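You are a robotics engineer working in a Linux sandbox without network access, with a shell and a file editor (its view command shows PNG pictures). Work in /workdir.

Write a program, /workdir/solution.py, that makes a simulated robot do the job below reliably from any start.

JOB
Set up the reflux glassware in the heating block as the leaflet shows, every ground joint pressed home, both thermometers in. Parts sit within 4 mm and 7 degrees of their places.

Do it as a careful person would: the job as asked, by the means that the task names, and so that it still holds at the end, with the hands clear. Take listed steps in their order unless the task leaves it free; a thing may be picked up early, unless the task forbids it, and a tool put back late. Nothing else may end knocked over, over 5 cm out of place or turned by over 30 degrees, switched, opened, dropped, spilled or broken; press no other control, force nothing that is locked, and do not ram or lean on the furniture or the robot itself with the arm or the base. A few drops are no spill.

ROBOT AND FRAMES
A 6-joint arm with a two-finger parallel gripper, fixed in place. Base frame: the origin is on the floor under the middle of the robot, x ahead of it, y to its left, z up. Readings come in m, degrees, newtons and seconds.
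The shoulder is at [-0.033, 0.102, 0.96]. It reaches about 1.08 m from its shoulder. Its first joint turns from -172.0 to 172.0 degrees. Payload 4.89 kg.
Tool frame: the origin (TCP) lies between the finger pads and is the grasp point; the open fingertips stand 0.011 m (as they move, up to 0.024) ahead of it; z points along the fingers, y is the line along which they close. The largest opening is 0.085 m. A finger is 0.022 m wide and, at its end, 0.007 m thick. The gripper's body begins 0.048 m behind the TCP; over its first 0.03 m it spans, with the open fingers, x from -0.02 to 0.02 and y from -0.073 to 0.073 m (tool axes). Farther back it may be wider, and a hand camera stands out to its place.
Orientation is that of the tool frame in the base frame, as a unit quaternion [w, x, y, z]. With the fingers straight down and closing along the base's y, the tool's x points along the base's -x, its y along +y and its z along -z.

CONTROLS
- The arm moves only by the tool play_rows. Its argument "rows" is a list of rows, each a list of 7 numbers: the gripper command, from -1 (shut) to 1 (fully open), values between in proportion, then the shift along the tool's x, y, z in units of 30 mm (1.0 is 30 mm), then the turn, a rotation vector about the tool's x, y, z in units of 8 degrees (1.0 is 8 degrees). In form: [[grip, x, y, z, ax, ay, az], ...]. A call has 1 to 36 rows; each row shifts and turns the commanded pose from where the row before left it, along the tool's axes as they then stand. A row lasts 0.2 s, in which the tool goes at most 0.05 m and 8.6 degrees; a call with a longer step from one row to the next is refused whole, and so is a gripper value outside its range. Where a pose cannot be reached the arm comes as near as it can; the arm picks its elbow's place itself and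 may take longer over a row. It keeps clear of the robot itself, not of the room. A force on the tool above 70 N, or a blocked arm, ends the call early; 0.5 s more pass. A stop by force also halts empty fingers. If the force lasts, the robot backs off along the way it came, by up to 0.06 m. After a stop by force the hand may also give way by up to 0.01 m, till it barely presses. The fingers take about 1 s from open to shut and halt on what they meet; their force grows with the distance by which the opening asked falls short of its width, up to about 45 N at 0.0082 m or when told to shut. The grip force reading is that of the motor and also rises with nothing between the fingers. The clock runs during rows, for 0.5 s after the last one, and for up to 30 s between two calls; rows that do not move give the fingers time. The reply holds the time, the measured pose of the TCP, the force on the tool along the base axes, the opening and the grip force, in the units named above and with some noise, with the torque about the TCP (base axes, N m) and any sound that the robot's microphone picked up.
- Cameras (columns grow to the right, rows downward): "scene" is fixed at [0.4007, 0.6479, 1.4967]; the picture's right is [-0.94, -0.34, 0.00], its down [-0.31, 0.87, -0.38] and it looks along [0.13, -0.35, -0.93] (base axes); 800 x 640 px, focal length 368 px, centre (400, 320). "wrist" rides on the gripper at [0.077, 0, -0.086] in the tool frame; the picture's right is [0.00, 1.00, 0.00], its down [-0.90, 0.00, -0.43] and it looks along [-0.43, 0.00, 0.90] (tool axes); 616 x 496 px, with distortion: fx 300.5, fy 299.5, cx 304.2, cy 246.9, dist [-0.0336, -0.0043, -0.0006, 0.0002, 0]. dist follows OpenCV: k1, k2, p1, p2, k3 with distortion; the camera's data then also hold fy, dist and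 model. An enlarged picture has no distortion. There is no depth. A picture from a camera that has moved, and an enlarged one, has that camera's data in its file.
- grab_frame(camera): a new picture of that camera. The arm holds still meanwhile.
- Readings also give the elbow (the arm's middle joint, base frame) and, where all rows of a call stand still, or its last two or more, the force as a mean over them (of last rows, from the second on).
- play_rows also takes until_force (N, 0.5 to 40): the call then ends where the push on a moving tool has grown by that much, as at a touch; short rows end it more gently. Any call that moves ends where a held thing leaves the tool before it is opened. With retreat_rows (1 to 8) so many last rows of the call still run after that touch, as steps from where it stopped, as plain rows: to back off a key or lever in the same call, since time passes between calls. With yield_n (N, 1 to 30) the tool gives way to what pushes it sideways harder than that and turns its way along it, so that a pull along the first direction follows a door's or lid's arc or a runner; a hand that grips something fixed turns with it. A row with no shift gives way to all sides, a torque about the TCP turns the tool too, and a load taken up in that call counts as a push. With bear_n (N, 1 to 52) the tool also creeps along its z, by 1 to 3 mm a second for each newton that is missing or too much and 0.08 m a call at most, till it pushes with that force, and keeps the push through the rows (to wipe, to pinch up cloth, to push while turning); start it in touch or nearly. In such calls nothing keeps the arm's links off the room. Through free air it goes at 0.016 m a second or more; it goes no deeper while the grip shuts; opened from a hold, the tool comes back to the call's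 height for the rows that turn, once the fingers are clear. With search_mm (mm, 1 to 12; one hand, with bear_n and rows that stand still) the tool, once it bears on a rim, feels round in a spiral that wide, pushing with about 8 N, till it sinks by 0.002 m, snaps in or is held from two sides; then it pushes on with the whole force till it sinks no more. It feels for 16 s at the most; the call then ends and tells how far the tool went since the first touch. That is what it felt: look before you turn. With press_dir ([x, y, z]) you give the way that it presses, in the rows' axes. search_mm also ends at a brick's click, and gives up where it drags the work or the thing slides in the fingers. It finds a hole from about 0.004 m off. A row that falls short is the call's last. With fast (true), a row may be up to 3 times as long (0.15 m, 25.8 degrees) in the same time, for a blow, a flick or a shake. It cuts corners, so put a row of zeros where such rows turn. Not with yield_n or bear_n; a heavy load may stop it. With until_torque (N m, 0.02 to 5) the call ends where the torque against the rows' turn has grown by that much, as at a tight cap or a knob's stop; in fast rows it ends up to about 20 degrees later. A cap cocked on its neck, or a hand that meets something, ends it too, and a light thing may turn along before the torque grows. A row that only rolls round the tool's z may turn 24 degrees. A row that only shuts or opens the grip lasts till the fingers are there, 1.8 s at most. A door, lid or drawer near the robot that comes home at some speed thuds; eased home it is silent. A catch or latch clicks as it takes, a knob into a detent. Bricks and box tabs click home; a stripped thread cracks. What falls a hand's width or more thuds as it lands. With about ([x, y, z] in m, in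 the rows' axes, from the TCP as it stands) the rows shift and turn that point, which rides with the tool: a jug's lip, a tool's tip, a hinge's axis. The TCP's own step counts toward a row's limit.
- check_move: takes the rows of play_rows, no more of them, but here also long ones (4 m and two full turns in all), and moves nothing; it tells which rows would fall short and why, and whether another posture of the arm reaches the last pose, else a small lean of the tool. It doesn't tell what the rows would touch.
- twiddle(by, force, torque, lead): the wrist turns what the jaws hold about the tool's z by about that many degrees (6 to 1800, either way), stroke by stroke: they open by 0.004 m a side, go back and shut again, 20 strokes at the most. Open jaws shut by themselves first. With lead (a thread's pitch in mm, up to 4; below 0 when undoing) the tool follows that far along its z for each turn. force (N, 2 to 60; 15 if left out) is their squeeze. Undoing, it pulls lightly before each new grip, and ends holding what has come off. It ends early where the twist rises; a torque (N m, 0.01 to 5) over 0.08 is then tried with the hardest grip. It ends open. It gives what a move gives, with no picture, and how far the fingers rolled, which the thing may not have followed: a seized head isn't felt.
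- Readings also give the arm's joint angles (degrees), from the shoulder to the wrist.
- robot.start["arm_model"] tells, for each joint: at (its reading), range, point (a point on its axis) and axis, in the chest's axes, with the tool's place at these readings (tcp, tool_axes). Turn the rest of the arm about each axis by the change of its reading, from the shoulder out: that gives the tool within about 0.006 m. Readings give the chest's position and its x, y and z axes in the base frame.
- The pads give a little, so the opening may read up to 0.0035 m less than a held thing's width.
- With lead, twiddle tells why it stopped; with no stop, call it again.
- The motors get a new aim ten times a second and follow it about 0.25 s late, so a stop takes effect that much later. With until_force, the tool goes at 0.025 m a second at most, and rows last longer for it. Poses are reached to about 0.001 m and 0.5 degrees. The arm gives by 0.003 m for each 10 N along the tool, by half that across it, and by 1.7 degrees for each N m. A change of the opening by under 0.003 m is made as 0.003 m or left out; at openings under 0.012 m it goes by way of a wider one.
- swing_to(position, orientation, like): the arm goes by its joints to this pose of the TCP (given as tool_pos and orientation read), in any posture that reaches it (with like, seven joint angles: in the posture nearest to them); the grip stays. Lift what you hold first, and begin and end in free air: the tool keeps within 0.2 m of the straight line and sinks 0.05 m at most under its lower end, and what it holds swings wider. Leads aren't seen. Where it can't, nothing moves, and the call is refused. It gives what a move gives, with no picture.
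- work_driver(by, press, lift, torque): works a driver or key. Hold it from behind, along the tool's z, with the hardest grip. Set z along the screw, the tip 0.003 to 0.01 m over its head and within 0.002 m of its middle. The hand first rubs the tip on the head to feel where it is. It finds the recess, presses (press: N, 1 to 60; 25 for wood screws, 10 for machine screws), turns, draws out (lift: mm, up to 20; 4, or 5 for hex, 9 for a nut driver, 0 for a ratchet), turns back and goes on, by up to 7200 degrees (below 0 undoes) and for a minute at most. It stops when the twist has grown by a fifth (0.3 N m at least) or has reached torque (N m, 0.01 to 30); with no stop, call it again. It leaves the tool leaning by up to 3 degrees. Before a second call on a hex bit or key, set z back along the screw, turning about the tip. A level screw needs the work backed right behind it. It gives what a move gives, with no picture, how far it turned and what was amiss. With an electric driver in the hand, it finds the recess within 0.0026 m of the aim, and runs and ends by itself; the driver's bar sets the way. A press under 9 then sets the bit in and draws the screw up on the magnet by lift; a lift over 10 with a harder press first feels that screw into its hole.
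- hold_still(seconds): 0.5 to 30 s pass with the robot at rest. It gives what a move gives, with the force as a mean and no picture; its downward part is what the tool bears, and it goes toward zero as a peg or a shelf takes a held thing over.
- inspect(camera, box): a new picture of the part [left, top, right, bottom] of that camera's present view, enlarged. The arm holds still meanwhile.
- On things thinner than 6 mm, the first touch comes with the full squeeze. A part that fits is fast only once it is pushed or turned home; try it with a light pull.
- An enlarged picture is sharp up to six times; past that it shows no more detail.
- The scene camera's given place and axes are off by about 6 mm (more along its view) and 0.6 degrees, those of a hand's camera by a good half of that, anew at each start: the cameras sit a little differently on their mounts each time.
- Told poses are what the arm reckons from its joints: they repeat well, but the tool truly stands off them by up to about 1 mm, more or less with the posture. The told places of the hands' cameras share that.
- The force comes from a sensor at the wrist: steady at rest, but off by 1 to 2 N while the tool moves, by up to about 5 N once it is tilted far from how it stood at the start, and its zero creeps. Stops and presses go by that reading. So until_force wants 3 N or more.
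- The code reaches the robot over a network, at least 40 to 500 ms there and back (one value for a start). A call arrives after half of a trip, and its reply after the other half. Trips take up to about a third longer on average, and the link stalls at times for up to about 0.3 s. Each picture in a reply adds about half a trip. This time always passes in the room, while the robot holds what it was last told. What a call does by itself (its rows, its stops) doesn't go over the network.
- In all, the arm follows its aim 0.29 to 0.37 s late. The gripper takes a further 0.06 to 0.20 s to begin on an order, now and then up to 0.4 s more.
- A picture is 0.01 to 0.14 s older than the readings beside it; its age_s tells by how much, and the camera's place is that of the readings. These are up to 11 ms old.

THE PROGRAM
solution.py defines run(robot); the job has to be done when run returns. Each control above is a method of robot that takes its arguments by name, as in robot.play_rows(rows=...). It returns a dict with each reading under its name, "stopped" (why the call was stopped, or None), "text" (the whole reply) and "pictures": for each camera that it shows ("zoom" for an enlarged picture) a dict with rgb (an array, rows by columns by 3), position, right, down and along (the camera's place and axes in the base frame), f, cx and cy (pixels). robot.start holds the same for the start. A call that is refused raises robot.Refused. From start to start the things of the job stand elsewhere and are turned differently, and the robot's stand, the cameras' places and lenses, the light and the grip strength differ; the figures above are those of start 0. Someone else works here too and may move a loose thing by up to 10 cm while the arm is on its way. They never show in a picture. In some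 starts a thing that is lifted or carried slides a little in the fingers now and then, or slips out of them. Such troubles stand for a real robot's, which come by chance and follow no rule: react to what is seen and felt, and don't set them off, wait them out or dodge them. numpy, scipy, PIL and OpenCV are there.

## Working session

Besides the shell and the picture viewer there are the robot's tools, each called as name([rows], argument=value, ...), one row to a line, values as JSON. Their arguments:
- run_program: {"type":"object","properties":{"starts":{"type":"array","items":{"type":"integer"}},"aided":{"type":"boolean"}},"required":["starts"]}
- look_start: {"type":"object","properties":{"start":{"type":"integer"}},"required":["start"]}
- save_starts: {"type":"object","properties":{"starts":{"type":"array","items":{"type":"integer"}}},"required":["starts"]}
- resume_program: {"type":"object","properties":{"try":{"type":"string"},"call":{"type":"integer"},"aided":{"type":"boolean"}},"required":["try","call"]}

Start 0 reads:
clock: 0.0
tool_pos: [0.3162, 0.4174, 1.0529]
orientation: [0.0, -0.001, 1.0, 0.0]
ft_force: [0.0, 0.0, 0.0]
ft_torque: [0.0, 0.0, 0.0]
gripper_width: 0.0853
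grip_force: 0.1
joint angles: [42.6, -1.4, 0.0, 104.7, 103.3, 90.0, 42.5]
elbow: [0.0471, -0.0019, 1.385]
chest position: [0.0, -0.0001, 0.96]
chest axes: [[1.0, 0.0004, 0.0], [-0.0004, 1.0, 0.0], [0.0, 0.0, 1.0]]
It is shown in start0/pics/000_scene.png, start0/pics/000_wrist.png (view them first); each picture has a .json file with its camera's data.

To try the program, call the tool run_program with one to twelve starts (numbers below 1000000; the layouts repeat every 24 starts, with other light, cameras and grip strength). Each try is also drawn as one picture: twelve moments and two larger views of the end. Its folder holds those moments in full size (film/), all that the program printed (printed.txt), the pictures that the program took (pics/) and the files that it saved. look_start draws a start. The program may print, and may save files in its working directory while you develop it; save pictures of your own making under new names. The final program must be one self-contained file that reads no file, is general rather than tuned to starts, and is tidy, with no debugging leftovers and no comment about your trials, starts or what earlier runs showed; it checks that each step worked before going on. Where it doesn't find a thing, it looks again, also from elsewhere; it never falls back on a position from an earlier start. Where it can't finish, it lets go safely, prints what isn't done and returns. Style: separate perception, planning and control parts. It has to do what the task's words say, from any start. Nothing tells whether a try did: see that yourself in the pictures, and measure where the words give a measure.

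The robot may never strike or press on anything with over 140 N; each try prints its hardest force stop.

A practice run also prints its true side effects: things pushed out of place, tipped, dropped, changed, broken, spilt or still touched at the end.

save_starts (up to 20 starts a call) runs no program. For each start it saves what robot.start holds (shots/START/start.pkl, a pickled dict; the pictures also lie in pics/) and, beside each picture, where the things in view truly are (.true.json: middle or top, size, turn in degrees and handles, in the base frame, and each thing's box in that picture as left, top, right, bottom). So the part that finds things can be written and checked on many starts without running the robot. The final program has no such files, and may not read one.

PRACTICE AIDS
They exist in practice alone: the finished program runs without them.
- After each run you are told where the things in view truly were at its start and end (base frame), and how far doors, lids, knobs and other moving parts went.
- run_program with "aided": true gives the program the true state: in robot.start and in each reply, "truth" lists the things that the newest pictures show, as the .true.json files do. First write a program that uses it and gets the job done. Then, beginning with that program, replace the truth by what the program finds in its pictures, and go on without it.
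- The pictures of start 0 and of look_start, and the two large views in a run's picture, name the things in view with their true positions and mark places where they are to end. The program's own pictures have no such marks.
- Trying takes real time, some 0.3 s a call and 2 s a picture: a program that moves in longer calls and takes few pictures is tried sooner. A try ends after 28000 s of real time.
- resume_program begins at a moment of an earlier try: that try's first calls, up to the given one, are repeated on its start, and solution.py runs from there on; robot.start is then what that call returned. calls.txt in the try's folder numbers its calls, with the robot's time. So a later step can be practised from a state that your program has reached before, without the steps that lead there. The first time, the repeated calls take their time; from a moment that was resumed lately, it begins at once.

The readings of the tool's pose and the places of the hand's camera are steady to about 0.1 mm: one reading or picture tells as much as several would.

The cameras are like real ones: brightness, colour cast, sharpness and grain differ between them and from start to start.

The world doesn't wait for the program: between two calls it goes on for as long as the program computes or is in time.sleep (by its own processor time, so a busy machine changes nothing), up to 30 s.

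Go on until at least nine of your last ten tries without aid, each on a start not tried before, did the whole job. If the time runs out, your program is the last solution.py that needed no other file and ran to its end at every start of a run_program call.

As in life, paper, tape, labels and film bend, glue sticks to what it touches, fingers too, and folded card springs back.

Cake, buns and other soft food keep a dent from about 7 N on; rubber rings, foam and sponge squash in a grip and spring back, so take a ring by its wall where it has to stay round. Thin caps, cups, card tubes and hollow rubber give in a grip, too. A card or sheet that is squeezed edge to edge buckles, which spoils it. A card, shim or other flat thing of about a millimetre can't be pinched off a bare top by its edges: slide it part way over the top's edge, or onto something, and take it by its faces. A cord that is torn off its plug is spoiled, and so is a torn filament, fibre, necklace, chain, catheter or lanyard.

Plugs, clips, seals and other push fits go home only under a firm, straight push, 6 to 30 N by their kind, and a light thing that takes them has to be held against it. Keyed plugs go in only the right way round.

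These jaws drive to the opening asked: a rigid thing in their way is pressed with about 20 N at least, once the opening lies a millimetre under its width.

```bash
cd /workdir; ls -laR . | head -50; cat start0/pics/*.json; nproc; free -g; python3 -V
```

```text
.:
total 16
drwxr-xr-x  4 agent agent 4096 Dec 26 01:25 .
drwxr-xr-x 22 root  root  4096 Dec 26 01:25 ..
drwxr-xr-x  2 agent agent 4096 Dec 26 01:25 pics
drwxr-xr-x  3 agent agent 4096 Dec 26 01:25 start0

./pics:
total 8
drwxr-xr-x 2 agent agent 4096 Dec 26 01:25 .
drwxr-xr-x 4 agent agent 4096 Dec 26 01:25 ..

./start0:
total 12
drwxr-xr-x 3 agent agent 4096 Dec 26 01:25 .
drwxr-xr-x 4 agent agent 4096 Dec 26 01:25 ..
drwxr-xr-x 2 agent agent 4096 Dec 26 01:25 pics

./start0/pics:
total 976
drwxr-xr-x 2 agent agent   4096 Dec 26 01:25 .
drwxr-xr-x 3 agent agent   4096 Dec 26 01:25 ..
-rw-r--r-- 1 agent agent    198 Jan  1  1970 000_scene.json
-rw-r--r-- 1 agent agent 627447 Jan  1  1970 000_scene.png
-rw-r--r-- 1 agent agent    274 Jan  1  1970 000_wrist.json
-rw-r--r-- 1 agent agent 350260 Jan  1  1970 000_wrist.png
{"position": [0.4007, 0.6479, 1.4967], "right": [-0.942, -0.3355, 0.0], "down": [-0.3108, 0.8728, -0.3762], "along": [0.1262, -0.3544, -0.9265], "f": 368.4, "cx": 400.0, "cy": 320.0, "age_s": 0.022}{"position": [0.24, 0.4169, 1.1389], "right": [-0.001, 1.0, -0.0007], "down": [0.9025, 0.0012, 0.4305], "along": [0.4305, -0.0003, -0.9025], "f": 300.5, "cx": 304.2, "cy": 246.9, "fy": 299.5, "dist": [-0.0336, -0.0043, -0.0006, 0.0002, 0], "model": "radial", "age_s": 0.018}2
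               total        used        free      shared  buff/cache   available
Mem:               3           0           3           0           0           3
Swap:              0           0           0
Python 3.13.15
```

View /workdir/start0/pics/000_scene.png

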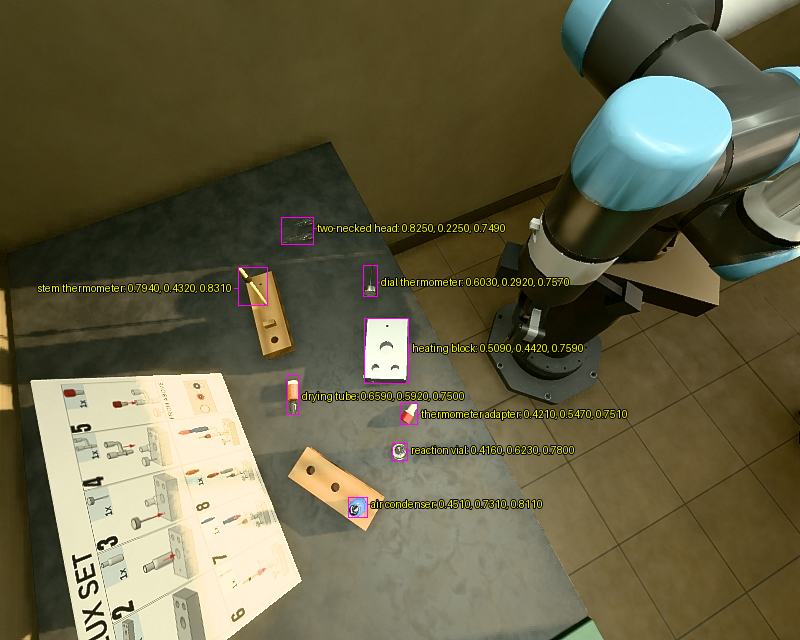

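View /workdir/start0/pics/000_wrist.png

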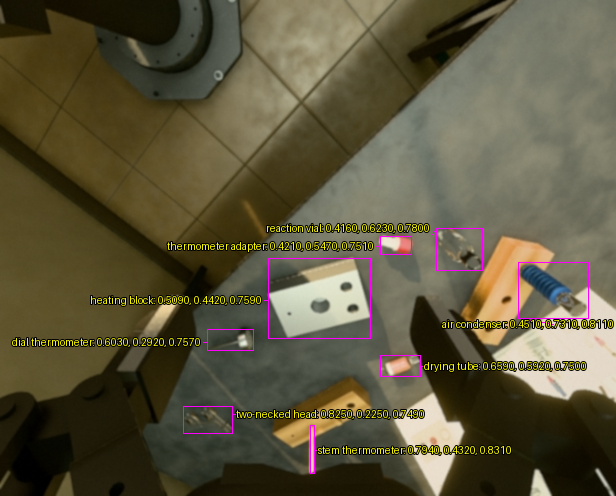

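save_starts(starts=[0,1,2,3,4,5,6,7,8,9,10,11])

```text
shots/0: start.pkl, pics/000_scene.true.json, pics/000_wrist.true.json
shots/1: start.pkl, pics/000_scene.true.json, pics/000_wrist.true.json
shots/2: start.pkl, pics/000_scene.true.json, pics/000_wrist.true.json
shots/3: start.pkl, pics/000_scene.true.json, pics/000_wrist.true.json
shots/4: start.pkl, pics/000_scene.true.json, pics/000_wrist.true.json
shots/5: start.pkl, pics/000_scene.true.json, pics/000_wrist.true.json
shots/6: start.pkl, pics/000_scene.true.json, pics/000_wrist.true.json
shots/7: start.pkl, pics/000_scene.true.json, pics/000_wrist.true.json
shots/8: start.pkl, pics/000_scene.true.json, pics/000_wrist.true.json
shots/9: start.pkl, pics/000_scene.true.json, pics/000_wrist.true.json
shots/10: start.pkl, pics/000_scene.true.json, pics/000_wrist.true.json
shots/11: start.pkl, pics/000_scene.true.json, pics/000_wrist.true.json
```

look_start(start=1)

```text
clock: 0.0
tool_pos: [0.2505, 0.3771, 1.1091]
orientation: [0.0, 0.0, 1.0, 0.0]
ft_force: [0.0, 0.0, 0.0]
ft_torque: [0.0, 0.0, 0.0]
gripper_width: 0.0853
grip_force: 0.1
joint angles: [44.7, -12.3, 0.0, 105.8, 93.5, 90.0, 44.7]
elbow: [-0.0089, -0.059, 1.3748]
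chest position: [0.0001, 0.0001, 0.96]
chest axes: [[1.0, 0.0, 0.0], [0.0, 1.0, 0.0], [0.0, 0.0, 1.0]]
pictures: runs/002_start1/pics/000_scene.png, runs/002_start1/pics/000_wrist.png
```

```bash
cd /workdir; cat shots/0/pics/000_scene.true.json; echo; python3 -c "
import pickle
d=pickle.load(open('shots/0/start.pkl','rb'))
for k,v in d.items():
    if k=='pictures':
        for c,p in v.items(): print(c,{a:(b if a!='rgb' else b.shape) for a,b in p.items()})
    else: print(k,v)
"; pip list 2>/dev/null
```

```text
{"time_s": 0.0, "things": [{"name": "heating block", "centre": [0.509, 0.442, 0.759], "size": [0.13, 0.085, 0.038], "yaw": 108.0, "tilt": 0, "foot_top_z": [0.74, 0.778], "box": [364, 318, 408, 383]}, {"name": "reaction vial", "centre": [0.416, 0.623, 0.78], "size": [0.028, 0.028, 0.08], "yaw": -129.0, "tilt": 0, "foot_top_z": [0.74, 0.82], "box": [392, 443, 407, 460]}, {"name": "stem thermometer", "centre": [0.794, 0.432, 0.831], "size": [0.014, 0.014, 0.175], "yaw": -50.0, "tilt": 2, "foot_top_z": [0.744, 0.919], "box": [238, 267, 267, 305]}, {"name": "dial thermometer", "centre": [0.603, 0.292, 0.757], "size": [0.032, 0.032, 0.074], "yaw": -163.0, "tilt": 92, "foot_top_z": [0.739, 0.775], "box": [363, 265, 377, 296]}, {"name": "two-necked head", "centre": [0.825, 0.225, 0.749], "size": [0.062, 0.019, 0.082], "yaw": -57.0, "tilt": 90, "foot_top_z": [0.74, 0.759], "box": [281, 217, 313, 244]}, {"name": "thermometer adapter", "centre": [0.421, 0.547, 0.751], "size": [0.022, 0.022, 0.04], "yaw": -104.0, "tilt": 90, "foot_top_z": [0.74, 0.762], "box": [400, 403, 417, 424]}, {"name": "air condenser", "centre": [0.451, 0.731, 0.811], "size": [0.026, 0.026, 0.115], "yaw": -11.0, "tilt": 0, "foot_top_z": [0.754, 0.869], "box": [348, 497, 367, 517]}, {"name": "drying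 tube", "centre": [0.659, 0.592, 0.75], "size": [0.021, 0.021, 0.078], "yaw": -61.0, "tilt": 90, "foot_top_z": [0.74, 0.761], "box": [287, 375, 298, 414]}]}
stopped None
text clock: 0.0
tool_pos: [0.3162, 0.4174, 1.0529]
orientation: [0.0, -0.001, 1.0, 0.0]
ft_force: [0.0, 0.0, 0.0]
ft_torque: [0.0, 0.0, 0.0]
gripper_width: 0.0853
grip_force: 0.1
joint angles: [42.6, -1.4, 0.0, 104.7, 103.3, 90.0, 42.5]
elbow: [0.0471, -0.0019, 1.385]
chest position: [0.0, -0.0001, 0.96]
chest axes: [[1.0, 0.0004, 0.0], [-0.0004, 1.0, 0.0], [0.0, 0.0, 1.0]]
clock 0.0
tool_pos [0.3162, 0.4174, 1.0529]
orientation [0.0, -0.001, 1.0, 0.0]
ft_force [0.0, 0.0, 0.0]
ft_torque [0.0, 0.0, 0.0]
gripper_width 0.0853
grip_force 0.1
joint angles [42.6, -1.4, 0.0, 104.7, 103.3, 90.0, 42.5]
elbow [0.0471, -0.0019, 1.385]
chest position [0.0, -0.0001, 0.96]
chest axes [[1.0, 0.0004, 0.0], [-0.0004, 1.0, 0.0], [0.0, 0.0, 1.0]]
scene {'position': array([0.4007, 0.6479, 1.4967]), 'right': array([-0.942 , -0.3355,  0.    ]), 'down': array([-0.3108,  0.8728, -0.3762]), 'along': array([ 0.1262, -0.3544, -0.9265]), 'f': 368.4, 'cx': 400.0, 'cy': 320.0, 'age_s': 0.022, 'rgb': (640, 800, 3)}
wrist {'position': array([0.24  , 0.4169, 1.1389]), 'right': array([-1.e-03,  1.e+00, -7.e-04]), 'down': array([0.9025, 0.0012, 0.4305]), 'along': array([ 4.305e-01, -3.000e-04, -9.025e-01]), 'f': 300.5, 'cx': 304.2, 'cy': 246.9, 'fy': 299.5, 'dist': array([-0.0336, -0.0043, -0.0006,  0.0002,  0.    ]), 'model': 'radial', 'age_s': 0.018, 'rgb': (496, 616, 3)}
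arm_model {'at': [42.56, -1.43, 0.0, 104.7, 103.31, 90.0, 42.46], 'range': [[-170.0, 170.0], [-95.0, 112.0], [0.0, 0.0], [2.0, 164.0], [-66.0, 273.0], [-170.0, 170.0], [-175.0, 175.0]], 'point': [[0.06, 0.0, 0.0], [-0.0333, 0.1016, 0.0], [-0.0333, 0.1016, 0.0], [0.0475, -0.002, 0.4249], [0.3285, 0.2561, 0.3348], [0.2426, 0.3496, 0.3348], [0.3163, 0.4173, 0.2349]], 'axis': [[0.0, 0.0, 1.0], [-0.6764, 0.7366, 0.0], [0.0, 0.0, 0.0], [-0.6764, 0.7366, 0.0], [0.6764, -0.7366, 0.0], [-0.7366, -0.6764, -0.0005], [0.0004, 0.0004, -1.0]], 'slides': [False, False, False, False, False, False, False], 'tcp': [0.3163, 0.4173, 0.0929], 'tool_axes': [[-1.0, -0.0017, -0.0004], [-0.0017, 1.0, 0.0004], [0.0004, 0.0004, -1.0]]}
```

View /workdir/runs/002_start1/pics/000_scene.png

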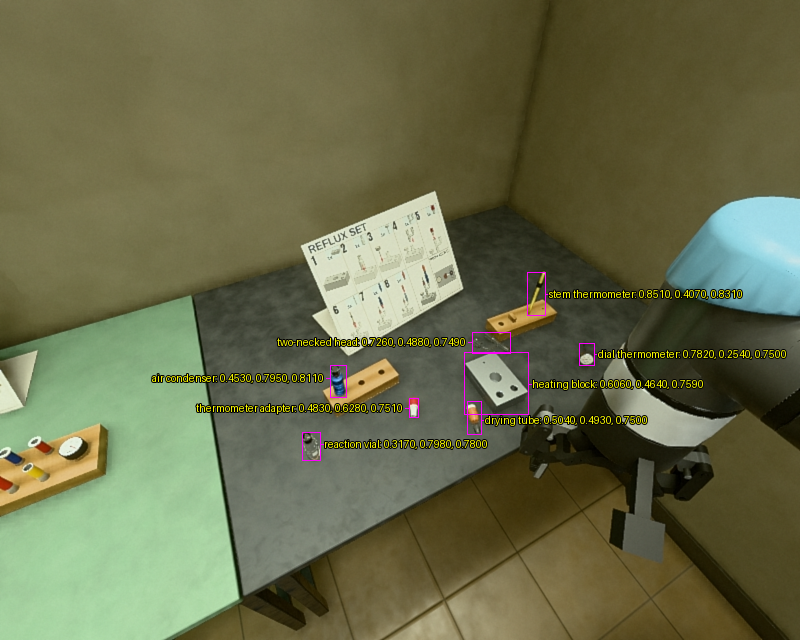

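```bash
cd /workdir; ls shots/0/pics; mkdir -p v; python3 -c "
import pickle,cv2,numpy as np,json
for g in range(3):
  ims=[]
  for s in range(4*g,4*g+4):
    d=pickle.load(open(f'shots/{s}/start.pkl','rb'))
    ims.append(d['pictures']['scene']['rgb'])
  m=np.vstack([np.hstack(ims[:2]),np.hstack(ims[2:])])
  cv2.imwrite(f'v/m{g}.png',m[...,::-1])
for s in range(12):
    d=pickle.load(open(f'shots/{s}/start.pkl','rb'))
    p=d['pictures']['scene']
    print(s,d['tool_pos'],d['joint angles'],p['position'],p['along'],p['f'],d['pictures']['wrist']['f'],d['chest position'],d['arm_model']['point'][:2])
    t=json.load(open(f'shots/{s}/pics/000_scene.true.json'))
    for x in t['things']: print('   ',x['name'],x['centre'],x['size'],x['yaw'],x['tilt'],x['foot_top_z'])
"
```

```text
000_scene.json
000_scene.png
000_scene.true.json
000_wrist.json
000_wrist.png
000_wrist.true.json
0 [0.3162, 0.4174, 1.0529] [42.6, -1.4, 0.0, 104.7, 103.3, 90.0, 42.5] [0.4007 0.6479 1.4967] [ 0.1262 -0.3544 -0.9265] 368.4 300.5 [0.0, -0.0001, 0.96] [[0.06, 0.0, 0.0], [-0.0333, 0.1016, 0.0]]
    heating block [0.509, 0.442, 0.759] [0.13, 0.085, 0.038] 108.0 0 [0.74, 0.778]
    reaction vial [0.416, 0.623, 0.78] [0.028, 0.028, 0.08] -129.0 0 [0.74, 0.82]
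    stem thermometer [0.794, 0.432, 0.831] [0.014, 0.014, 0.175] -50.0 2 [0.744, 0.919]
    dial thermometer [0.603, 0.292, 0.757] [0.032, 0.032, 0.074] -163.0 92 [0.739, 0.775]
    two-necked head [0.825, 0.225, 0.749] [0.062, 0.019, 0.082] -57.0 90 [0.74, 0.759]
    thermometer adapter [0.421, 0.547, 0.751] [0.022, 0.022, 0.04] -104.0 90 [0.74, 0.762]
    air condenser [0.451, 0.731, 0.811] [0.026, 0.026, 0.115] -11.0 0 [0.754, 0.869]
    drying tube [0.659, 0.592, 0.75] [0.021, 0.021, 0.078] -61.0 90 [0.74, 0.761]
1 [0.2505, 0.3771, 1.1091] [44.7, -12.3, 0.0, 105.8, 93.5, 90.0, 44.7] [0.0539 0.5012 1.498 ] [ 0.6611  0.2147 -0.719 ] 371.8 300.5 [0.0001, 0.0001, 0.96] [[0.06, 0.0, 0.0], [-0.037, 0.0981, 0.0]]
    heating block [0.606, 0.464, 0.759] [0.13, 0.085, 0.038] -136.0 0 [0.74, 0.778]
    reaction vial [0.317, 0.798, 0.78] [0.028, 0.028, 0.08] -55.0 0 [0.74, 0.82]
    stem thermometer [0.851, 0.407, 0.831] [0.014, 0.014, 0.175] -47.0 2 [0.744, 0.919]
    dial thermometer [0.782, 0.254, 0.75] [0.032, 0.032, 0.074] -91.0 77 [0.723, 0.776]
    two-necked head [0.726, 0.488, 0.749] [0.062, 0.019, 0.082] 149.0 90 [0.74, 0.759]
    thermometer adapter [0.483, 0.628, 0.751] [0.022, 0.022, 0.04] -163.0 90 [0.74, 0.762]
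    air condenser [0.453, 0.795, 0.811] [0.026, 0.026, 0.115] -38.0 0 [0.754, 0.869]
    drying tube [0.504, 0.493, 0.75] [0.021, 0.021, 0.078] 25.0 90 [0.74, 0.761]
2 [0.2437, 0.4495, 1.0196] [51.7, -0.7, 0.0, 109.1, 108.4, 90.0, 51.6] [ 0.0529 -0.6461  1.3389] [ 0.5012  0.6599 -0.5598] 337.5 300.5 [-0.0001, 0.0001, 0.9599] [[0.06, 0.0, 0.0], [-0.0483, 0.0855, 0.0]]
    heating block [0.751, 0.187, 0.759] [0.13, 0.085, 0.038] -80.0 0 [0.74, 0.778]
    reaction vial [0.616, 0.479, 0.78] [0.028, 0.028, 0.08] -7.0 0 [0.74, 0.82]
    stem thermometer [0.815, 0.329, 0.831] [0.014, 0.014, 0.175] -31.0 2 [0.744, 0.919]
    dial thermometer [0.93, 0.248, 0.757] [0.032, 0.032, 0.074] 164.0 92 [0.733, 0.78]
    two-necked head [0.52, 0.468, 0.749] [0.062, 0.019, 0.082] 36.0 90 [0.74, 0.759]
    thermometer adapter [0.432, 0.421, 0.751] [0.022, 0.022, 0.04] -44.0 90 [0.74, 0.762]
    air condenser [0.512, 0.761, 0.811] [0.026, 0.026, 0.115] -62.0 0 [0.754, 0.869]
    drying tube [0.397, 0.647, 0.75] [0.021, 0.021, 0.078] -150.0 90 [0.74, 0.761]
3 [0.5379, 0.1556, 1.0104] [2.5, 2.1, 0.0, 107.6, 109.6, 89.8, 2.5] [0.4005 0.4993 1.4964] [ 0.0869 -0.1211 -0.9888] 312.0 300.5 [0.0001, 0.0, 0.9597] [[0.06, 0.0, 0.0], [0.054, 0.1379, 0.0]]
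    heating block [0.467, 0.508, 0.759] [0.13, 0.085, 0.038] 12.0 0 [0.74, 0.778]
    reaction vial [0.614, 0.288, 0.78] [0.028, 0.028, 0.08] -63.0 0 [0.74, 0.82]
    stem thermometer [0.861, 0.387, 0.831] [0.014, 0.014, 0.175] -56.0 2 [0.744, 0.919]
    dial thermometer [0.838, 0.195, 0.75] [0.032, 0.032, 0.074] -53.0 77 [0.723, 0.776]
    two-necked head [0.701, 0.23, 0.749] [0.062, 0.019, 0.082] -162.0 90 [0.74, 0.759]
    thermometer adapter [0.539, 0.414, 0.751] [0.022, 0.022, 0.04] 68.0 90 [0.74, 0.762]
    air condenser [0.447, 0.78, 0.811] [0.026, 0.026, 0.115] -58.0 0 [0.754, 0.869]
    drying tube [0.736, 0.537, 0.75] [0.021, 0.021, 0.078] -126.0 90 [0.74, 0.761]
4 [0.0082, 0.4491, 1.043] [79.3, -6.5, 0.0, 110.8, 104.3, 90.0, 79.2] [ 0.2219 -0.4946  1.3412] [ 0.3293  0.9307 -0.1595] 395.1 300.5 [0.0, -0.0001, 0.9601] [[0.06, 0.0, 0.0], [-0.0756, 0.0256, 0.0]]
    heating block [0.62, 0.619, 0.759] [0.13, 0.085, 0.038] 15.0 0 [0.74, 0.778]
    reaction vial [0.412, 0.667, 0.78] [0.028, 0.028, 0.08] 71.0 0 [0.74, 0.82]
    stem thermometer [0.661, 0.299, 0.831] [0.014, 0.014, 0.175] -75.0 2 [0.744, 0.919]
    dial thermometer [0.717, 0.573, 0.75] [0.032, 0.032, 0.074] 63.0 77 [0.723, 0.776]
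    two-necked head [0.498, 0.404, 0.749] [0.062, 0.019, 0.082] 55.0 90 [0.74, 0.759]
    thermometer adapter [0.368, 0.862, 0.751] [0.022, 0.022, 0.04] -31.0 90 [0.74, 0.762]
    air condenser [0.456, 0.824, 0.811] [0.026, 0.026, 0.115] -53.0 0 [0.754, 0.869]
    drying tube [0.512, 0.534, 0.75] [0.021, 0.021, 0.078] -128.0 90 [0.74, 0.761]
5 [0.1437, 0.5104, 1.0913] [65.7, 1.5, 0.0, 96.0, 97.5, 90.0, 65.7] [ 0.2228 -0.4965  1.4983] [ 0.4818  0.5939 -0.6443] 328.5 300.5 [0.0001, -0.0, 0.9601] [[0.06, 0.0, 0.0], [-0.0657, 0.0568, 0.0]]
    heating block [0.632, 0.429, 0.759] [0.13, 0.085, 0.038] 37.0 0 [0.74, 0.778]
    reaction vial [0.577, 0.293, 0.78] [0.028, 0.028, 0.08] 29.0 0 [0.74, 0.82]
    stem thermometer [0.899, 0.207, 0.831] [0.014, 0.014, 0.175] -39.0 2 [0.744, 0.919]
    dial thermometer [0.745, 0.332, 0.757] [0.032, 0.032, 0.074] 137.0 92 [0.735, 0.779]
    two-necked head [0.687, 0.25, 0.749] [0.062, 0.019, 0.082] -157.0 90 [0.74, 0.759]
    thermometer adapter [0.492, 0.405, 0.751] [0.022, 0.022, 0.04] -93.0 90 [0.74, 0.762]
    air condenser [0.533, 0.649, 0.811] [0.026, 0.026, 0.115] -67.0 0 [0.754, 0.869]
    drying tube [0.737, 0.389, 0.75] [0.021, 0.021, 0.078] -148.0 90 [0.74, 0.761]
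6 [0.5743, 0.2766, 1.0739] [15.0, 11.0, 0.0, 88.0, 99.0, 90.0, 14.9] [0.4028 0.499  1.3371] [ 0.4722 -0.1713 -0.8647] 377.6 300.5 [-0.0, -0.0001, 0.96] [[0.06, 0.0, 0.0], [0.0242, 0.1333, 0.0]]
    heating block [0.639, 0.394, 0.759] [0.13, 0.085, 0.038] 173.0 0 [0.74, 0.778]
    reaction vial [0.474, 0.574, 0.78] [0.028, 0.028, 0.08] 112.0 0 [0.74, 0.82]
    stem thermometer [0.815, 0.219, 0.831] [0.014, 0.014, 0.175] -46.0 2 [0.744, 0.919]
    dial thermometer [0.958, 0.299, 0.75] [0.032, 0.032, 0.074] -167.0 77 [0.723, 0.776]
    two-necked head [0.69, 0.605, 0.749] [0.062, 0.019, 0.082] 106.0 90 [0.74, 0.759]
    thermometer adapter [0.615, 0.707, 0.751] [0.022, 0.022, 0.04] -83.0 90 [0.74, 0.762]
    air condenser [0.496, 0.657, 0.811] [0.026, 0.026, 0.115] -35.0 0 [0.754, 0.869]
    drying tube [0.443, 0.479, 0.75] [0.021, 0.021, 0.078] -21.0 90 [0.74, 0.761]
    glassware stand [0.801, 0.235, 0.765] [0.19, 0.06, 0.05] -46.0 0 [0.74, 0.79]
7 [0.3853, 0.4206, 1.0273] [37.7, 5.3, 0.0, 101.6, 106.9, 90.0, 37.7] [0.0519 0.6474 1.3372] [ 0.3243 -0.451  -0.8316] 312.7 300.5 [0.0, -0.0001, 0.9601] [[0.06, 0.0, 0.0], [-0.0243, 0.1092, 0.0]]
    heating block [0.732, 0.527, 0.759] [0.13, 0.085, 0.038] 97.0 0 [0.74, 0.778]
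    reaction vial [0.627, 0.628, 0.78] [0.028, 0.028, 0.08] 24.0 0 [0.74, 0.82]
    stem thermometer [0.871, 0.313, 0.831] [0.014, 0.014, 0.175] -66.0 2 [0.744, 0.919]
    dial thermometer [0.679, 0.323, 0.75] [0.032, 0.032, 0.074] -44.0 77 [0.726, 0.774]
    two-necked head [0.659, 0.395, 0.749] [0.062, 0.019, 0.082] -51.0 90 [0.74, 0.759]
    thermometer adapter [0.549, 0.607, 0.751] [0.022, 0.022, 0.04] 112.0 90 [0.74, 0.762]
    air condenser [0.467, 0.738, 0.811] [0.026, 0.026, 0.115] -41.0 0 [0.754, 0.869]
    drying tube [0.502, 0.574, 0.75] [0.021, 0.021, 0.078] -61.0 90 [0.74, 0.761]
    glassware stand [0.508, 0.702, 0.757] [0.17, 0.06, 0.034] -41.0 0 [0.74, 0.774]
8 [0.5203, 0.2078, 1.0941] [8.9, -0.3, 0.0, 97.4, 97.2, 90.0, 8.9] [0.2225 0.4992 1.4969] [ 0.4268 -0.1378 -0.8938] 314.9 300.5 [-0.0, 0.0, 0.96] [[0.06, 0.0, 0.0], [0.0386, 0.1363, 0.0]]
    heating block [0.51, 0.455, 0.759] [0.13, 0.085, 0.038] -11.0 0 [0.74, 0.778]
    reaction vial [0.389, 0.539, 0.78] [0.028, 0.028, 0.08] 164.0 0 [0.74, 0.82]
    stem thermometer [0.825, 0.267, 0.831] [0.014, 0.014, 0.175] -30.0 2 [0.744, 0.919]
    dial thermometer [0.791, 0.49, 0.757] [0.032, 0.032, 0.074] 170.0 92 [0.734, 0.78]
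    two-necked head [0.597, 0.283, 0.749] [0.062, 0.019, 0.082] -126.0 90 [0.74, 0.759]
    thermometer adapter [0.567, 0.551, 0.751] [0.022, 0.022, 0.04] -126.0 90 [0.74, 0.762]
    air condenser [0.533, 0.747, 0.811] [0.026, 0.026, 0.115] -61.0 0 [0.754, 0.869]
    drying tube [0.578, 0.37, 0.75] [0.021, 0.021, 0.078] -29.0 90 [0.74, 0.761]
    glassware stand [0.807, 0.279, 0.765] [0.19, 0.06, 0.05] -30.0 0 [0.74, 0.79]
9 [0.329, 0.3329, 1.073] [32.8, -10.9, 0.0, 110.1, 99.1, 90.0, 32.8] [0.2215 0.4985 1.3366] [ 0.2586 -0.2555 -0.9316] 268.4 300.5 [0.0002, 0.0001, 0.9602] [[0.06, 0.0, 0.0], [-0.0148, 0.116, 0.0]]
    heating block [0.564, 0.602, 0.759] [0.13, 0.085, 0.038] 163.0 0 [0.74, 0.778]
    reaction vial [0.58, 0.737, 0.78] [0.028, 0.028, 0.08] -98.0 0 [0.74, 0.82]
    stem thermometer [0.703, 0.423, 0.831] [0.014, 0.014, 0.175] -6.0 2 [0.744, 0.919]
    dial thermometer [0.794, 0.437, 0.757] [0.032, 0.032, 0.074] 178.0 92 [0.735, 0.779]
    two-necked head [0.728, 0.359, 0.749] [0.062, 0.019, 0.082] 76.0 90 [0.74, 0.759]
    thermometer adapter [0.685, 0.655, 0.751] [0.022, 0.022, 0.04] 161.0 90 [0.74, 0.762]
    air condenser [0.363, 0.75, 0.811] [0.026, 0.026, 0.115] -39.0 0 [0.754, 0.869]
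    drying tube [0.285, 0.811, 0.75] [0.021, 0.021, 0.078] -76.0 90 [0.74, 0.761]
10 [0.3854, 0.4984, 1.0564] [43.8, 13.0, 0.0, 88.2, 101.2, 90.0, 43.7] [ 0.2193 -0.4909  1.3407] [-0.0683  0.9854 -0.156 ] 324.4 300.5 [0.0001, 0.0001, 0.9599] [[0.06, 0.0, 0.0], [-0.0356, 0.0996, 0.0]]
    heating block [0.558, 0.432, 0.759] [0.13, 0.085, 0.038] 45.0 0 [0.74, 0.778]
    reaction vial [0.67, 0.63, 0.78] [0.028, 0.028, 0.08] 85.0 0 [0.74, 0.82]
    stem thermometer [0.822, 0.387, 0.831] [0.014, 0.014, 0.175] -48.0 2 [0.744, 0.919]
    dial thermometer [0.663, 0.528, 0.75] [0.032, 0.032, 0.074] 29.0 77 [0.723, 0.776]
    two-necked head [0.775, 0.299, 0.749] [0.062, 0.019, 0.082] 146.0 90 [0.74, 0.759]
    thermometer adapter [0.733, 0.594, 0.751] [0.022, 0.022, 0.04] 150.0 90 [0.74, 0.762]
    air condenser [0.459, 0.674, 0.811] [0.026, 0.026, 0.115] -34.0 0 [0.754, 0.869]
    drying tube [0.451, 0.531, 0.75] [0.021, 0.021, 0.078] 27.0 90 [0.74, 0.761]
    glassware stand [0.504, 0.643, 0.757] [0.17, 0.06, 0.034] -34.0 0 [0.74, 0.774]
11 [0.196, 0.4668, 1.1148] [57.8, -3.2, 0.0, 97.2, 94.0, 90.0, 57.7] [ 0.402  -0.4948  1.5004] [ 0.3344  0.894  -0.2981] 339.0 300.5 [0.0, 0.0, 0.96] [[0.06, 0.0, 0.0], [-0.0567, 0.0736, 0.0]]
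    heating block [0.553, 0.439, 0.759] [0.13, 0.085, 0.038] 115.0 0 [0.74, 0.778]
    reaction vial [0.598, 0.735, 0.78] [0.028, 0.028, 0.08] -98.0 0 [0.74, 0.82]
    stem thermometer [0.95, 0.289, 0.831] [0.014, 0.014, 0.175] -43.0 2 [0.744, 0.919]
    dial thermometer [0.724, 0.347, 0.757] [0.032, 0.032, 0.074] -162.0 92 [0.737, 0.776]
    two-necked head [0.587, 0.327, 0.749] [0.062, 0.019, 0.082] -31.0 90 [0.74, 0.759]
    thermometer adapter [0.813, 0.411, 0.751] [0.022, 0.022, 0.04] -13.0 90 [0.74, 0.762]
    air condenser [0.455, 0.688, 0.811] [0.026, 0.026, 0.115] -61.0 0 [0.754, 0.869]
    drying tube [0.678, 0.48, 0.75] [0.021, 0.021, 0.078] 3.0 90 [0.74, 0.761]
```

View /workdir/v/m0.png

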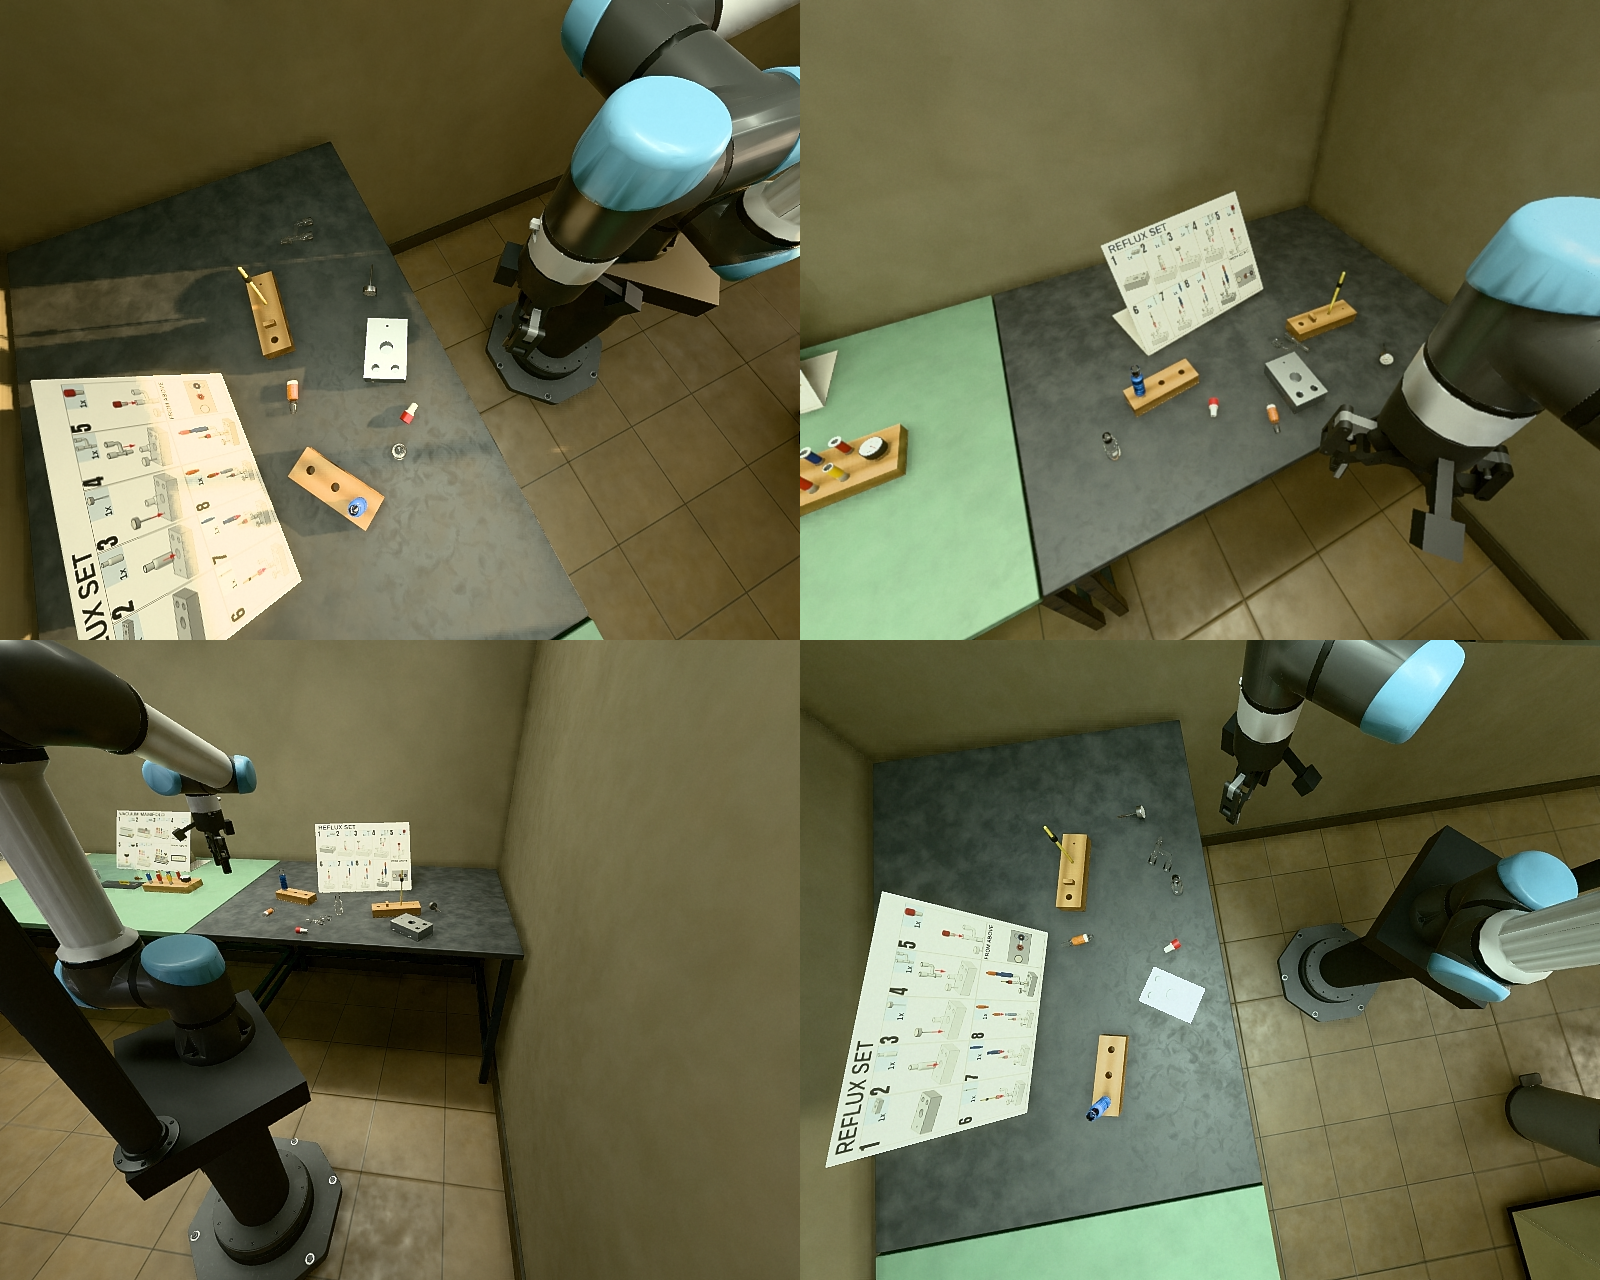

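```bash
cd /workdir; cat > lib0.py <<'EOF'
import numpy as np, pickle, cv2
from scipy.spatial.transform import Rotation as Rot
def pose(r):
    w,x,y,z=r['orientation']; return np.array(r['tool_pos'],float), Rot.from_quat([x,y,z,w]).as_matrix()
def quat(R):
    x,y,z,w=Rot.from_matrix(R).as_quat(); return [w,x,y,z]
def ray(p,u,v):
    d=p['right']*(u-p['cx'])/p['f']+p['down']*(v-p['cy'])/p.get('fy',p['f'])+p['along']; return d/np.linalg.norm(d)
def onz(p,u,v,z):
    d=ray(p,u,v); return p['position']+d*(z-p['position'][2])/d[2]
EOF
python3 -c "
from lib0 import *
p=pickle.load(open('shots/0/start.pkl','rb'))['pictures']['scene']
for uv in [(222,375),(300,580),(330,143),(8,252),(588,617)]: print(onz(p,*uv,0.74))
p=pickle.load(open('shots/3/start.pkl','rb'))['pictures']['scene']
for uv in [(248,293),(228,472),(378,81),(75,122),(462,545),(78,613)]: print(onz(p,*uv,0.74))
"
cat > solution.py <<'EOF'
import numpy as np, pickle, cv2
from scipy.spatial.transform import Rotation as Rot
def pose(r):
    w,x,y,z=r['orientation']; return np.array(r['tool_pos'],float), Rot.from_quat([x,y,z,w]).as_matrix()
CAM=np.array([0.077,0,-0.086])
def look(campos,target):
    al=np.array(target)-np.array(campos); al/=np.linalg.norm(al)
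    right=np.cross(al,[0,0,1.]); right/=np.linalg.norm(right)
    down=np.cross(al,right)
    Rc=np.c_[right,down,al]
    T=np.array([[0,1,0],[-0.9025,0,-0.4305],[-0.4305,0,0.9025]]).T
    R=Rc@T.T
    R=Rot.from_matrix(R).as_matrix()
    return np.array(campos)-R@CAM,R
def move(robot,r,p1,R1,g=1):
    p,R=pose(r)
    rv=Rot.from_matrix(R.T@R1).as_rotvec()
    n=int(max(np.linalg.norm(p1-p)/0.04,np.degrees(np.linalg.norm(rv))/7.5))+1
    rows=[];Rc=R
    for i in range(n):
        rows.append([g,*(Rc.T@(p1-p)/n/0.03),*(np.degrees(rv)/n/8)])
        Rc=Rc@Rot.from_rotvec(rv/n).as_matrix()
    for i in range(0,n,36):
        r=robot.play_rows(rows=[[float(x) for x in q] for q in rows[i:i+36]])
    print(r['text']); print(list(r.keys()),list(r['pictures'].keys()))
    return r
def run(robot):
    r=robot.start
    print(r.get('truth'))
    for b in ([0,360,160,520],[140,360,300,520],[0,480,160,640],[140,480,300,640]):
        robot.inspect(camera='scene',box=b)
    c=np.array([0.80,0.71,0.86])
    p,R=look(c+np.array([-0.25,-0.2,0.22]),c)
    r=move(robot,r,p,R)
    q=robot.grab_frame(camera='wrist'); print(q['text'])
    for b in ([0,0,616,496],[100,60,320,240],[290,60,510,240],[100,200,320,380],[290,200,510,380]):
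        q=robot.inspect(camera='wrist',box=b); print(q['text'],{k:(v if k!='rgb' else v.shape) for k,v in q['pictures']['zoom'].items()})
EOF
```

```text
[0.81263468 0.60016289 0.74      ]
[0.50388996 0.87176809 0.74      ]
[ 0.8618882  -0.07251599  0.74      ]
[1.44774497 0.50795058 0.74      ]
[0.02838865 0.75744414 0.74      ]
[0.81332615 0.57169313 0.74      ]
[0.58147479 0.92095416 0.74      ]
[ 0.90714366 -0.10214221  0.74      ]
[1.4994376  0.47928704 0.74      ]
[0.062219   0.73555162 0.74      ]
[0.65784364 1.32688979 0.74      ]
```

```bash
cd /workdir; sed -i 's/c=np.array(\[0.80,0.71,0.86\])/c=np.array([0.72,0.80,0.86])/; s/\[-0.25,-0.2,0.22\]/[-0.22,-0.25,0.2]/' solution.py
```

```text
(no output)
```

run_program(starts=[0], aided=true)

```text
start 0: the program ran to its end; ended at 8 s after 11 calls; force stops 0; side effects: none; picture: runs/003_start0/film.png
truly, at the start (base frame, m): heating block middle [0.509, 0.442, 0.759], turned 108.0 degrees; reaction vial middle [0.416, 0.623, 0.78], turned -129.0 degrees; stem thermometer middle [0.794, 0.432, 0.831], turned -50.0 degrees; dial thermometer middle [0.603, 0.292, 0.757], turned -163.0 degrees; two-necked head middle [0.825, 0.225, 0.749], turned -57.0 degrees; thermometer adapter middle [0.421, 0.547, 0.751], turned -104.0 degrees; air condenser middle [0.451, 0.731, 0.811], turned -11.0 degrees; drying tube middle [0.659, 0.592, 0.75], turned -61.0 degrees
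truly, at the end (base frame, m): heating block middle [0.509, 0.442, 0.759], turned 108.0 degrees; reaction vial middle [0.416, 0.623, 0.78], turned -129.0 degrees; stem thermometer middle [0.794, 0.432, 0.831], turned -50.0 degrees; dial thermometer middle [0.603, 0.292, 0.757], turned -163.0 degrees; two-necked head middle [0.825, 0.225, 0.749], turned -57.0 degrees; thermometer adapter middle [0.421, 0.547, 0.751], turned -104.0 degrees; air condenser middle [0.451, 0.731, 0.811], turned -11.0 degrees; drying tube middle [0.659, 0.592, 0.75], turned -61.0 degrees; glassware stand middle [0.505, 0.72, 0.757], turned -11.0 degrees; leaflet middle [0.727, 0.813, 0.873], turned -41.0 degrees; glassware stand middle [0.781, 0.449, 0.765], turned -50.0 degrees
', 'centre': [0.659, 0.592, 0.75], 'size': [0.021, 0.021, 0.078], 'yaw': -61.0, 'tilt': 90, 'foot_top_z': [0.74, 0.761]}]
clock: 6.2
tool_pos: [0.5462, 0.6042, 0.9767]
orientation: [-0.27, 0.666, 0.34, 0.607]
ft_force: [-0.5, -1.6, -1.6]
ft_torque: [0.3, -0.18, 0.06]
gripper_width: 0.0853
grip_force: 0.1
joint angles: [36.7, 47.4, 0.0, 103.1, 233.6, 75.8, 175.2]
elbow: [0.307, 0.193, 1.2471]
out of reach, approached as far as the arm can: row 20 (row 20: joint 6 at its end (1 is at the shoulder); short by 0.008 m and 4.0 degrees)
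joints allow a turn about the tool's z of: [0.0, -350.0]
chest position: [0.0, -0.0, 0.96]
chest axes: [[1.0, 0.0001, 0.0], [-0.0001, 1.0, 0.0], [0.0, 0.0, 1.0]]
['stopped', 'text', 'clock', 'tool_pos', 'orientation', 'ft_force', 'ft_torque', 'gripper_width', 'grip_force', 'joint angles', 'elbow', 'out of reach, approached as far as the arm can', "joints allow a turn about the tool's z of", 'chest position', 'chest axes', 'truth', 'pictures'] []
taken
0.91 times; it has an f, cx and cy of its own {'position': array([0.496 , 0.5469, 1.0632]), 'right': array([ 0.7788, -0.625 ,  0.0533]), 'down': array([-0.2996, -0.4453, -0.8438]), 'along': array([ 0.5511,  0.6412, -0.534 ]), 'f': 273.1, 'cx': 303.7, 'cy': 248.1, 'age_s': 0.029, 'rgb': (500, 616, 3)}
2.68 times; it has an f, cx and cy of its own {'position': array([0.496 , 0.547 , 1.0632]), 'right': array([ 0.7789, -0.6249,  0.0534]), 'down': array([-0.2996, -0.4454, -0.8437]), 'along': array([ 0.551 ,  0.6412, -0.5341]), 'f': 804.4, 'cx': 569.3, 'cy': 518.8, 'age_s': 0.045, 'rgb': (500, 616, 3)}
2.68 times; it has an f, cx and cy of its own {'position': array([0.496 , 0.547 , 1.0632]), 'right': array([ 0.7789, -0.6248,  0.0534]), 'down': array([-0.2996, -0.4455, -0.8437]), 'along': array([ 0.551 ,  0.6412, -0.5341]), 'f': 804.4, 'cx': 42.3, 'cy': 518.8, 'age_s': 0.018, 'rgb': (500, 616, 3)}
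2.70 times; it has an f, cx and cy of its own {'position': array([0.496 , 0.547 , 1.0632]), 'right': array([ 0.7789, -0.6248,  0.0534]), 'down': array([-0.2995, -0.4455, -0.8437]), 'along': array([ 0.551 ,  0.6412, -0.5341]), 'f': 812.7, 'cx': 569.9, 'cy': 129.1, 'age_s': 0.048, 'rgb': (500, 616, 3)}
2.71 times; it has an f, cx and cy of its own {'position': array([0.496 , 0.547 , 1.0632]), 'right': array([ 0.7789, -0.6248,  0.0534]), 'down': array([-0.2996, -0.4455, -0.8437]), 'along': array([ 0.551 ,  0.6412, -0.5342]), 'f': 813.1, 'cx': 41.5, 'cy': 129.2, 'age_s': 0.031, 'rgb': (500, 616, 3)}
```

```bash
cd /workdir; ls runs/003_start0 runs/003_start0/*/; cat runs/003_start0/calls.txt
```

```text
runs/003_start0:
calls.txt
film
film.png
pics
printed.txt
solution.py

runs/003_start0/film/:
00_0s.png
01_0s.png
02_0s.png
03_6s.png
04_6s.png
05_6s.png
06_6s.png
07_6s.png
08_6s.png
09_8s.png
10_8s.png
11_8s.png

runs/003_start0/pics/:
000_scene.json
000_scene.png
000_wrist.json
000_wrist.png
001_zoom.json
001_zoom.png
002_zoom.json
002_zoom.png
003_zoom.json
003_zoom.png
004_zoom.json
004_zoom.png
007_wrist.json
007_wrist.png
008_zoom.json
008_zoom.png
009_zoom.json
009_zoom.png
010_zoom.json
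010_zoom.png
011_zoom.json
011_zoom.png
012_zoom.json
012_zoom.png
1 0.2 s inspect
2 0.5 s inspect
3 0.9 s inspect
4 1.2 s inspect
5 6.2 s play_rows
6 6.4 s grab_frame
7 6.8 s inspect
8 7.1 s inspect
9 7.4 s inspect
10 7.8 s inspect
11 8.1 s inspect
```

```bash
cd /workdir; python3 -c "
import cv2,numpy as np
i=[cv2.imread(f'runs/003_start0/pics/{k:03d}_zoom.png') for k in (9,10,11,12)]
cv2.imwrite('v/a.png',np.vstack([np.hstack(i[:2]),np.hstack(i[2:])]))"
```

```text
(no output)
```

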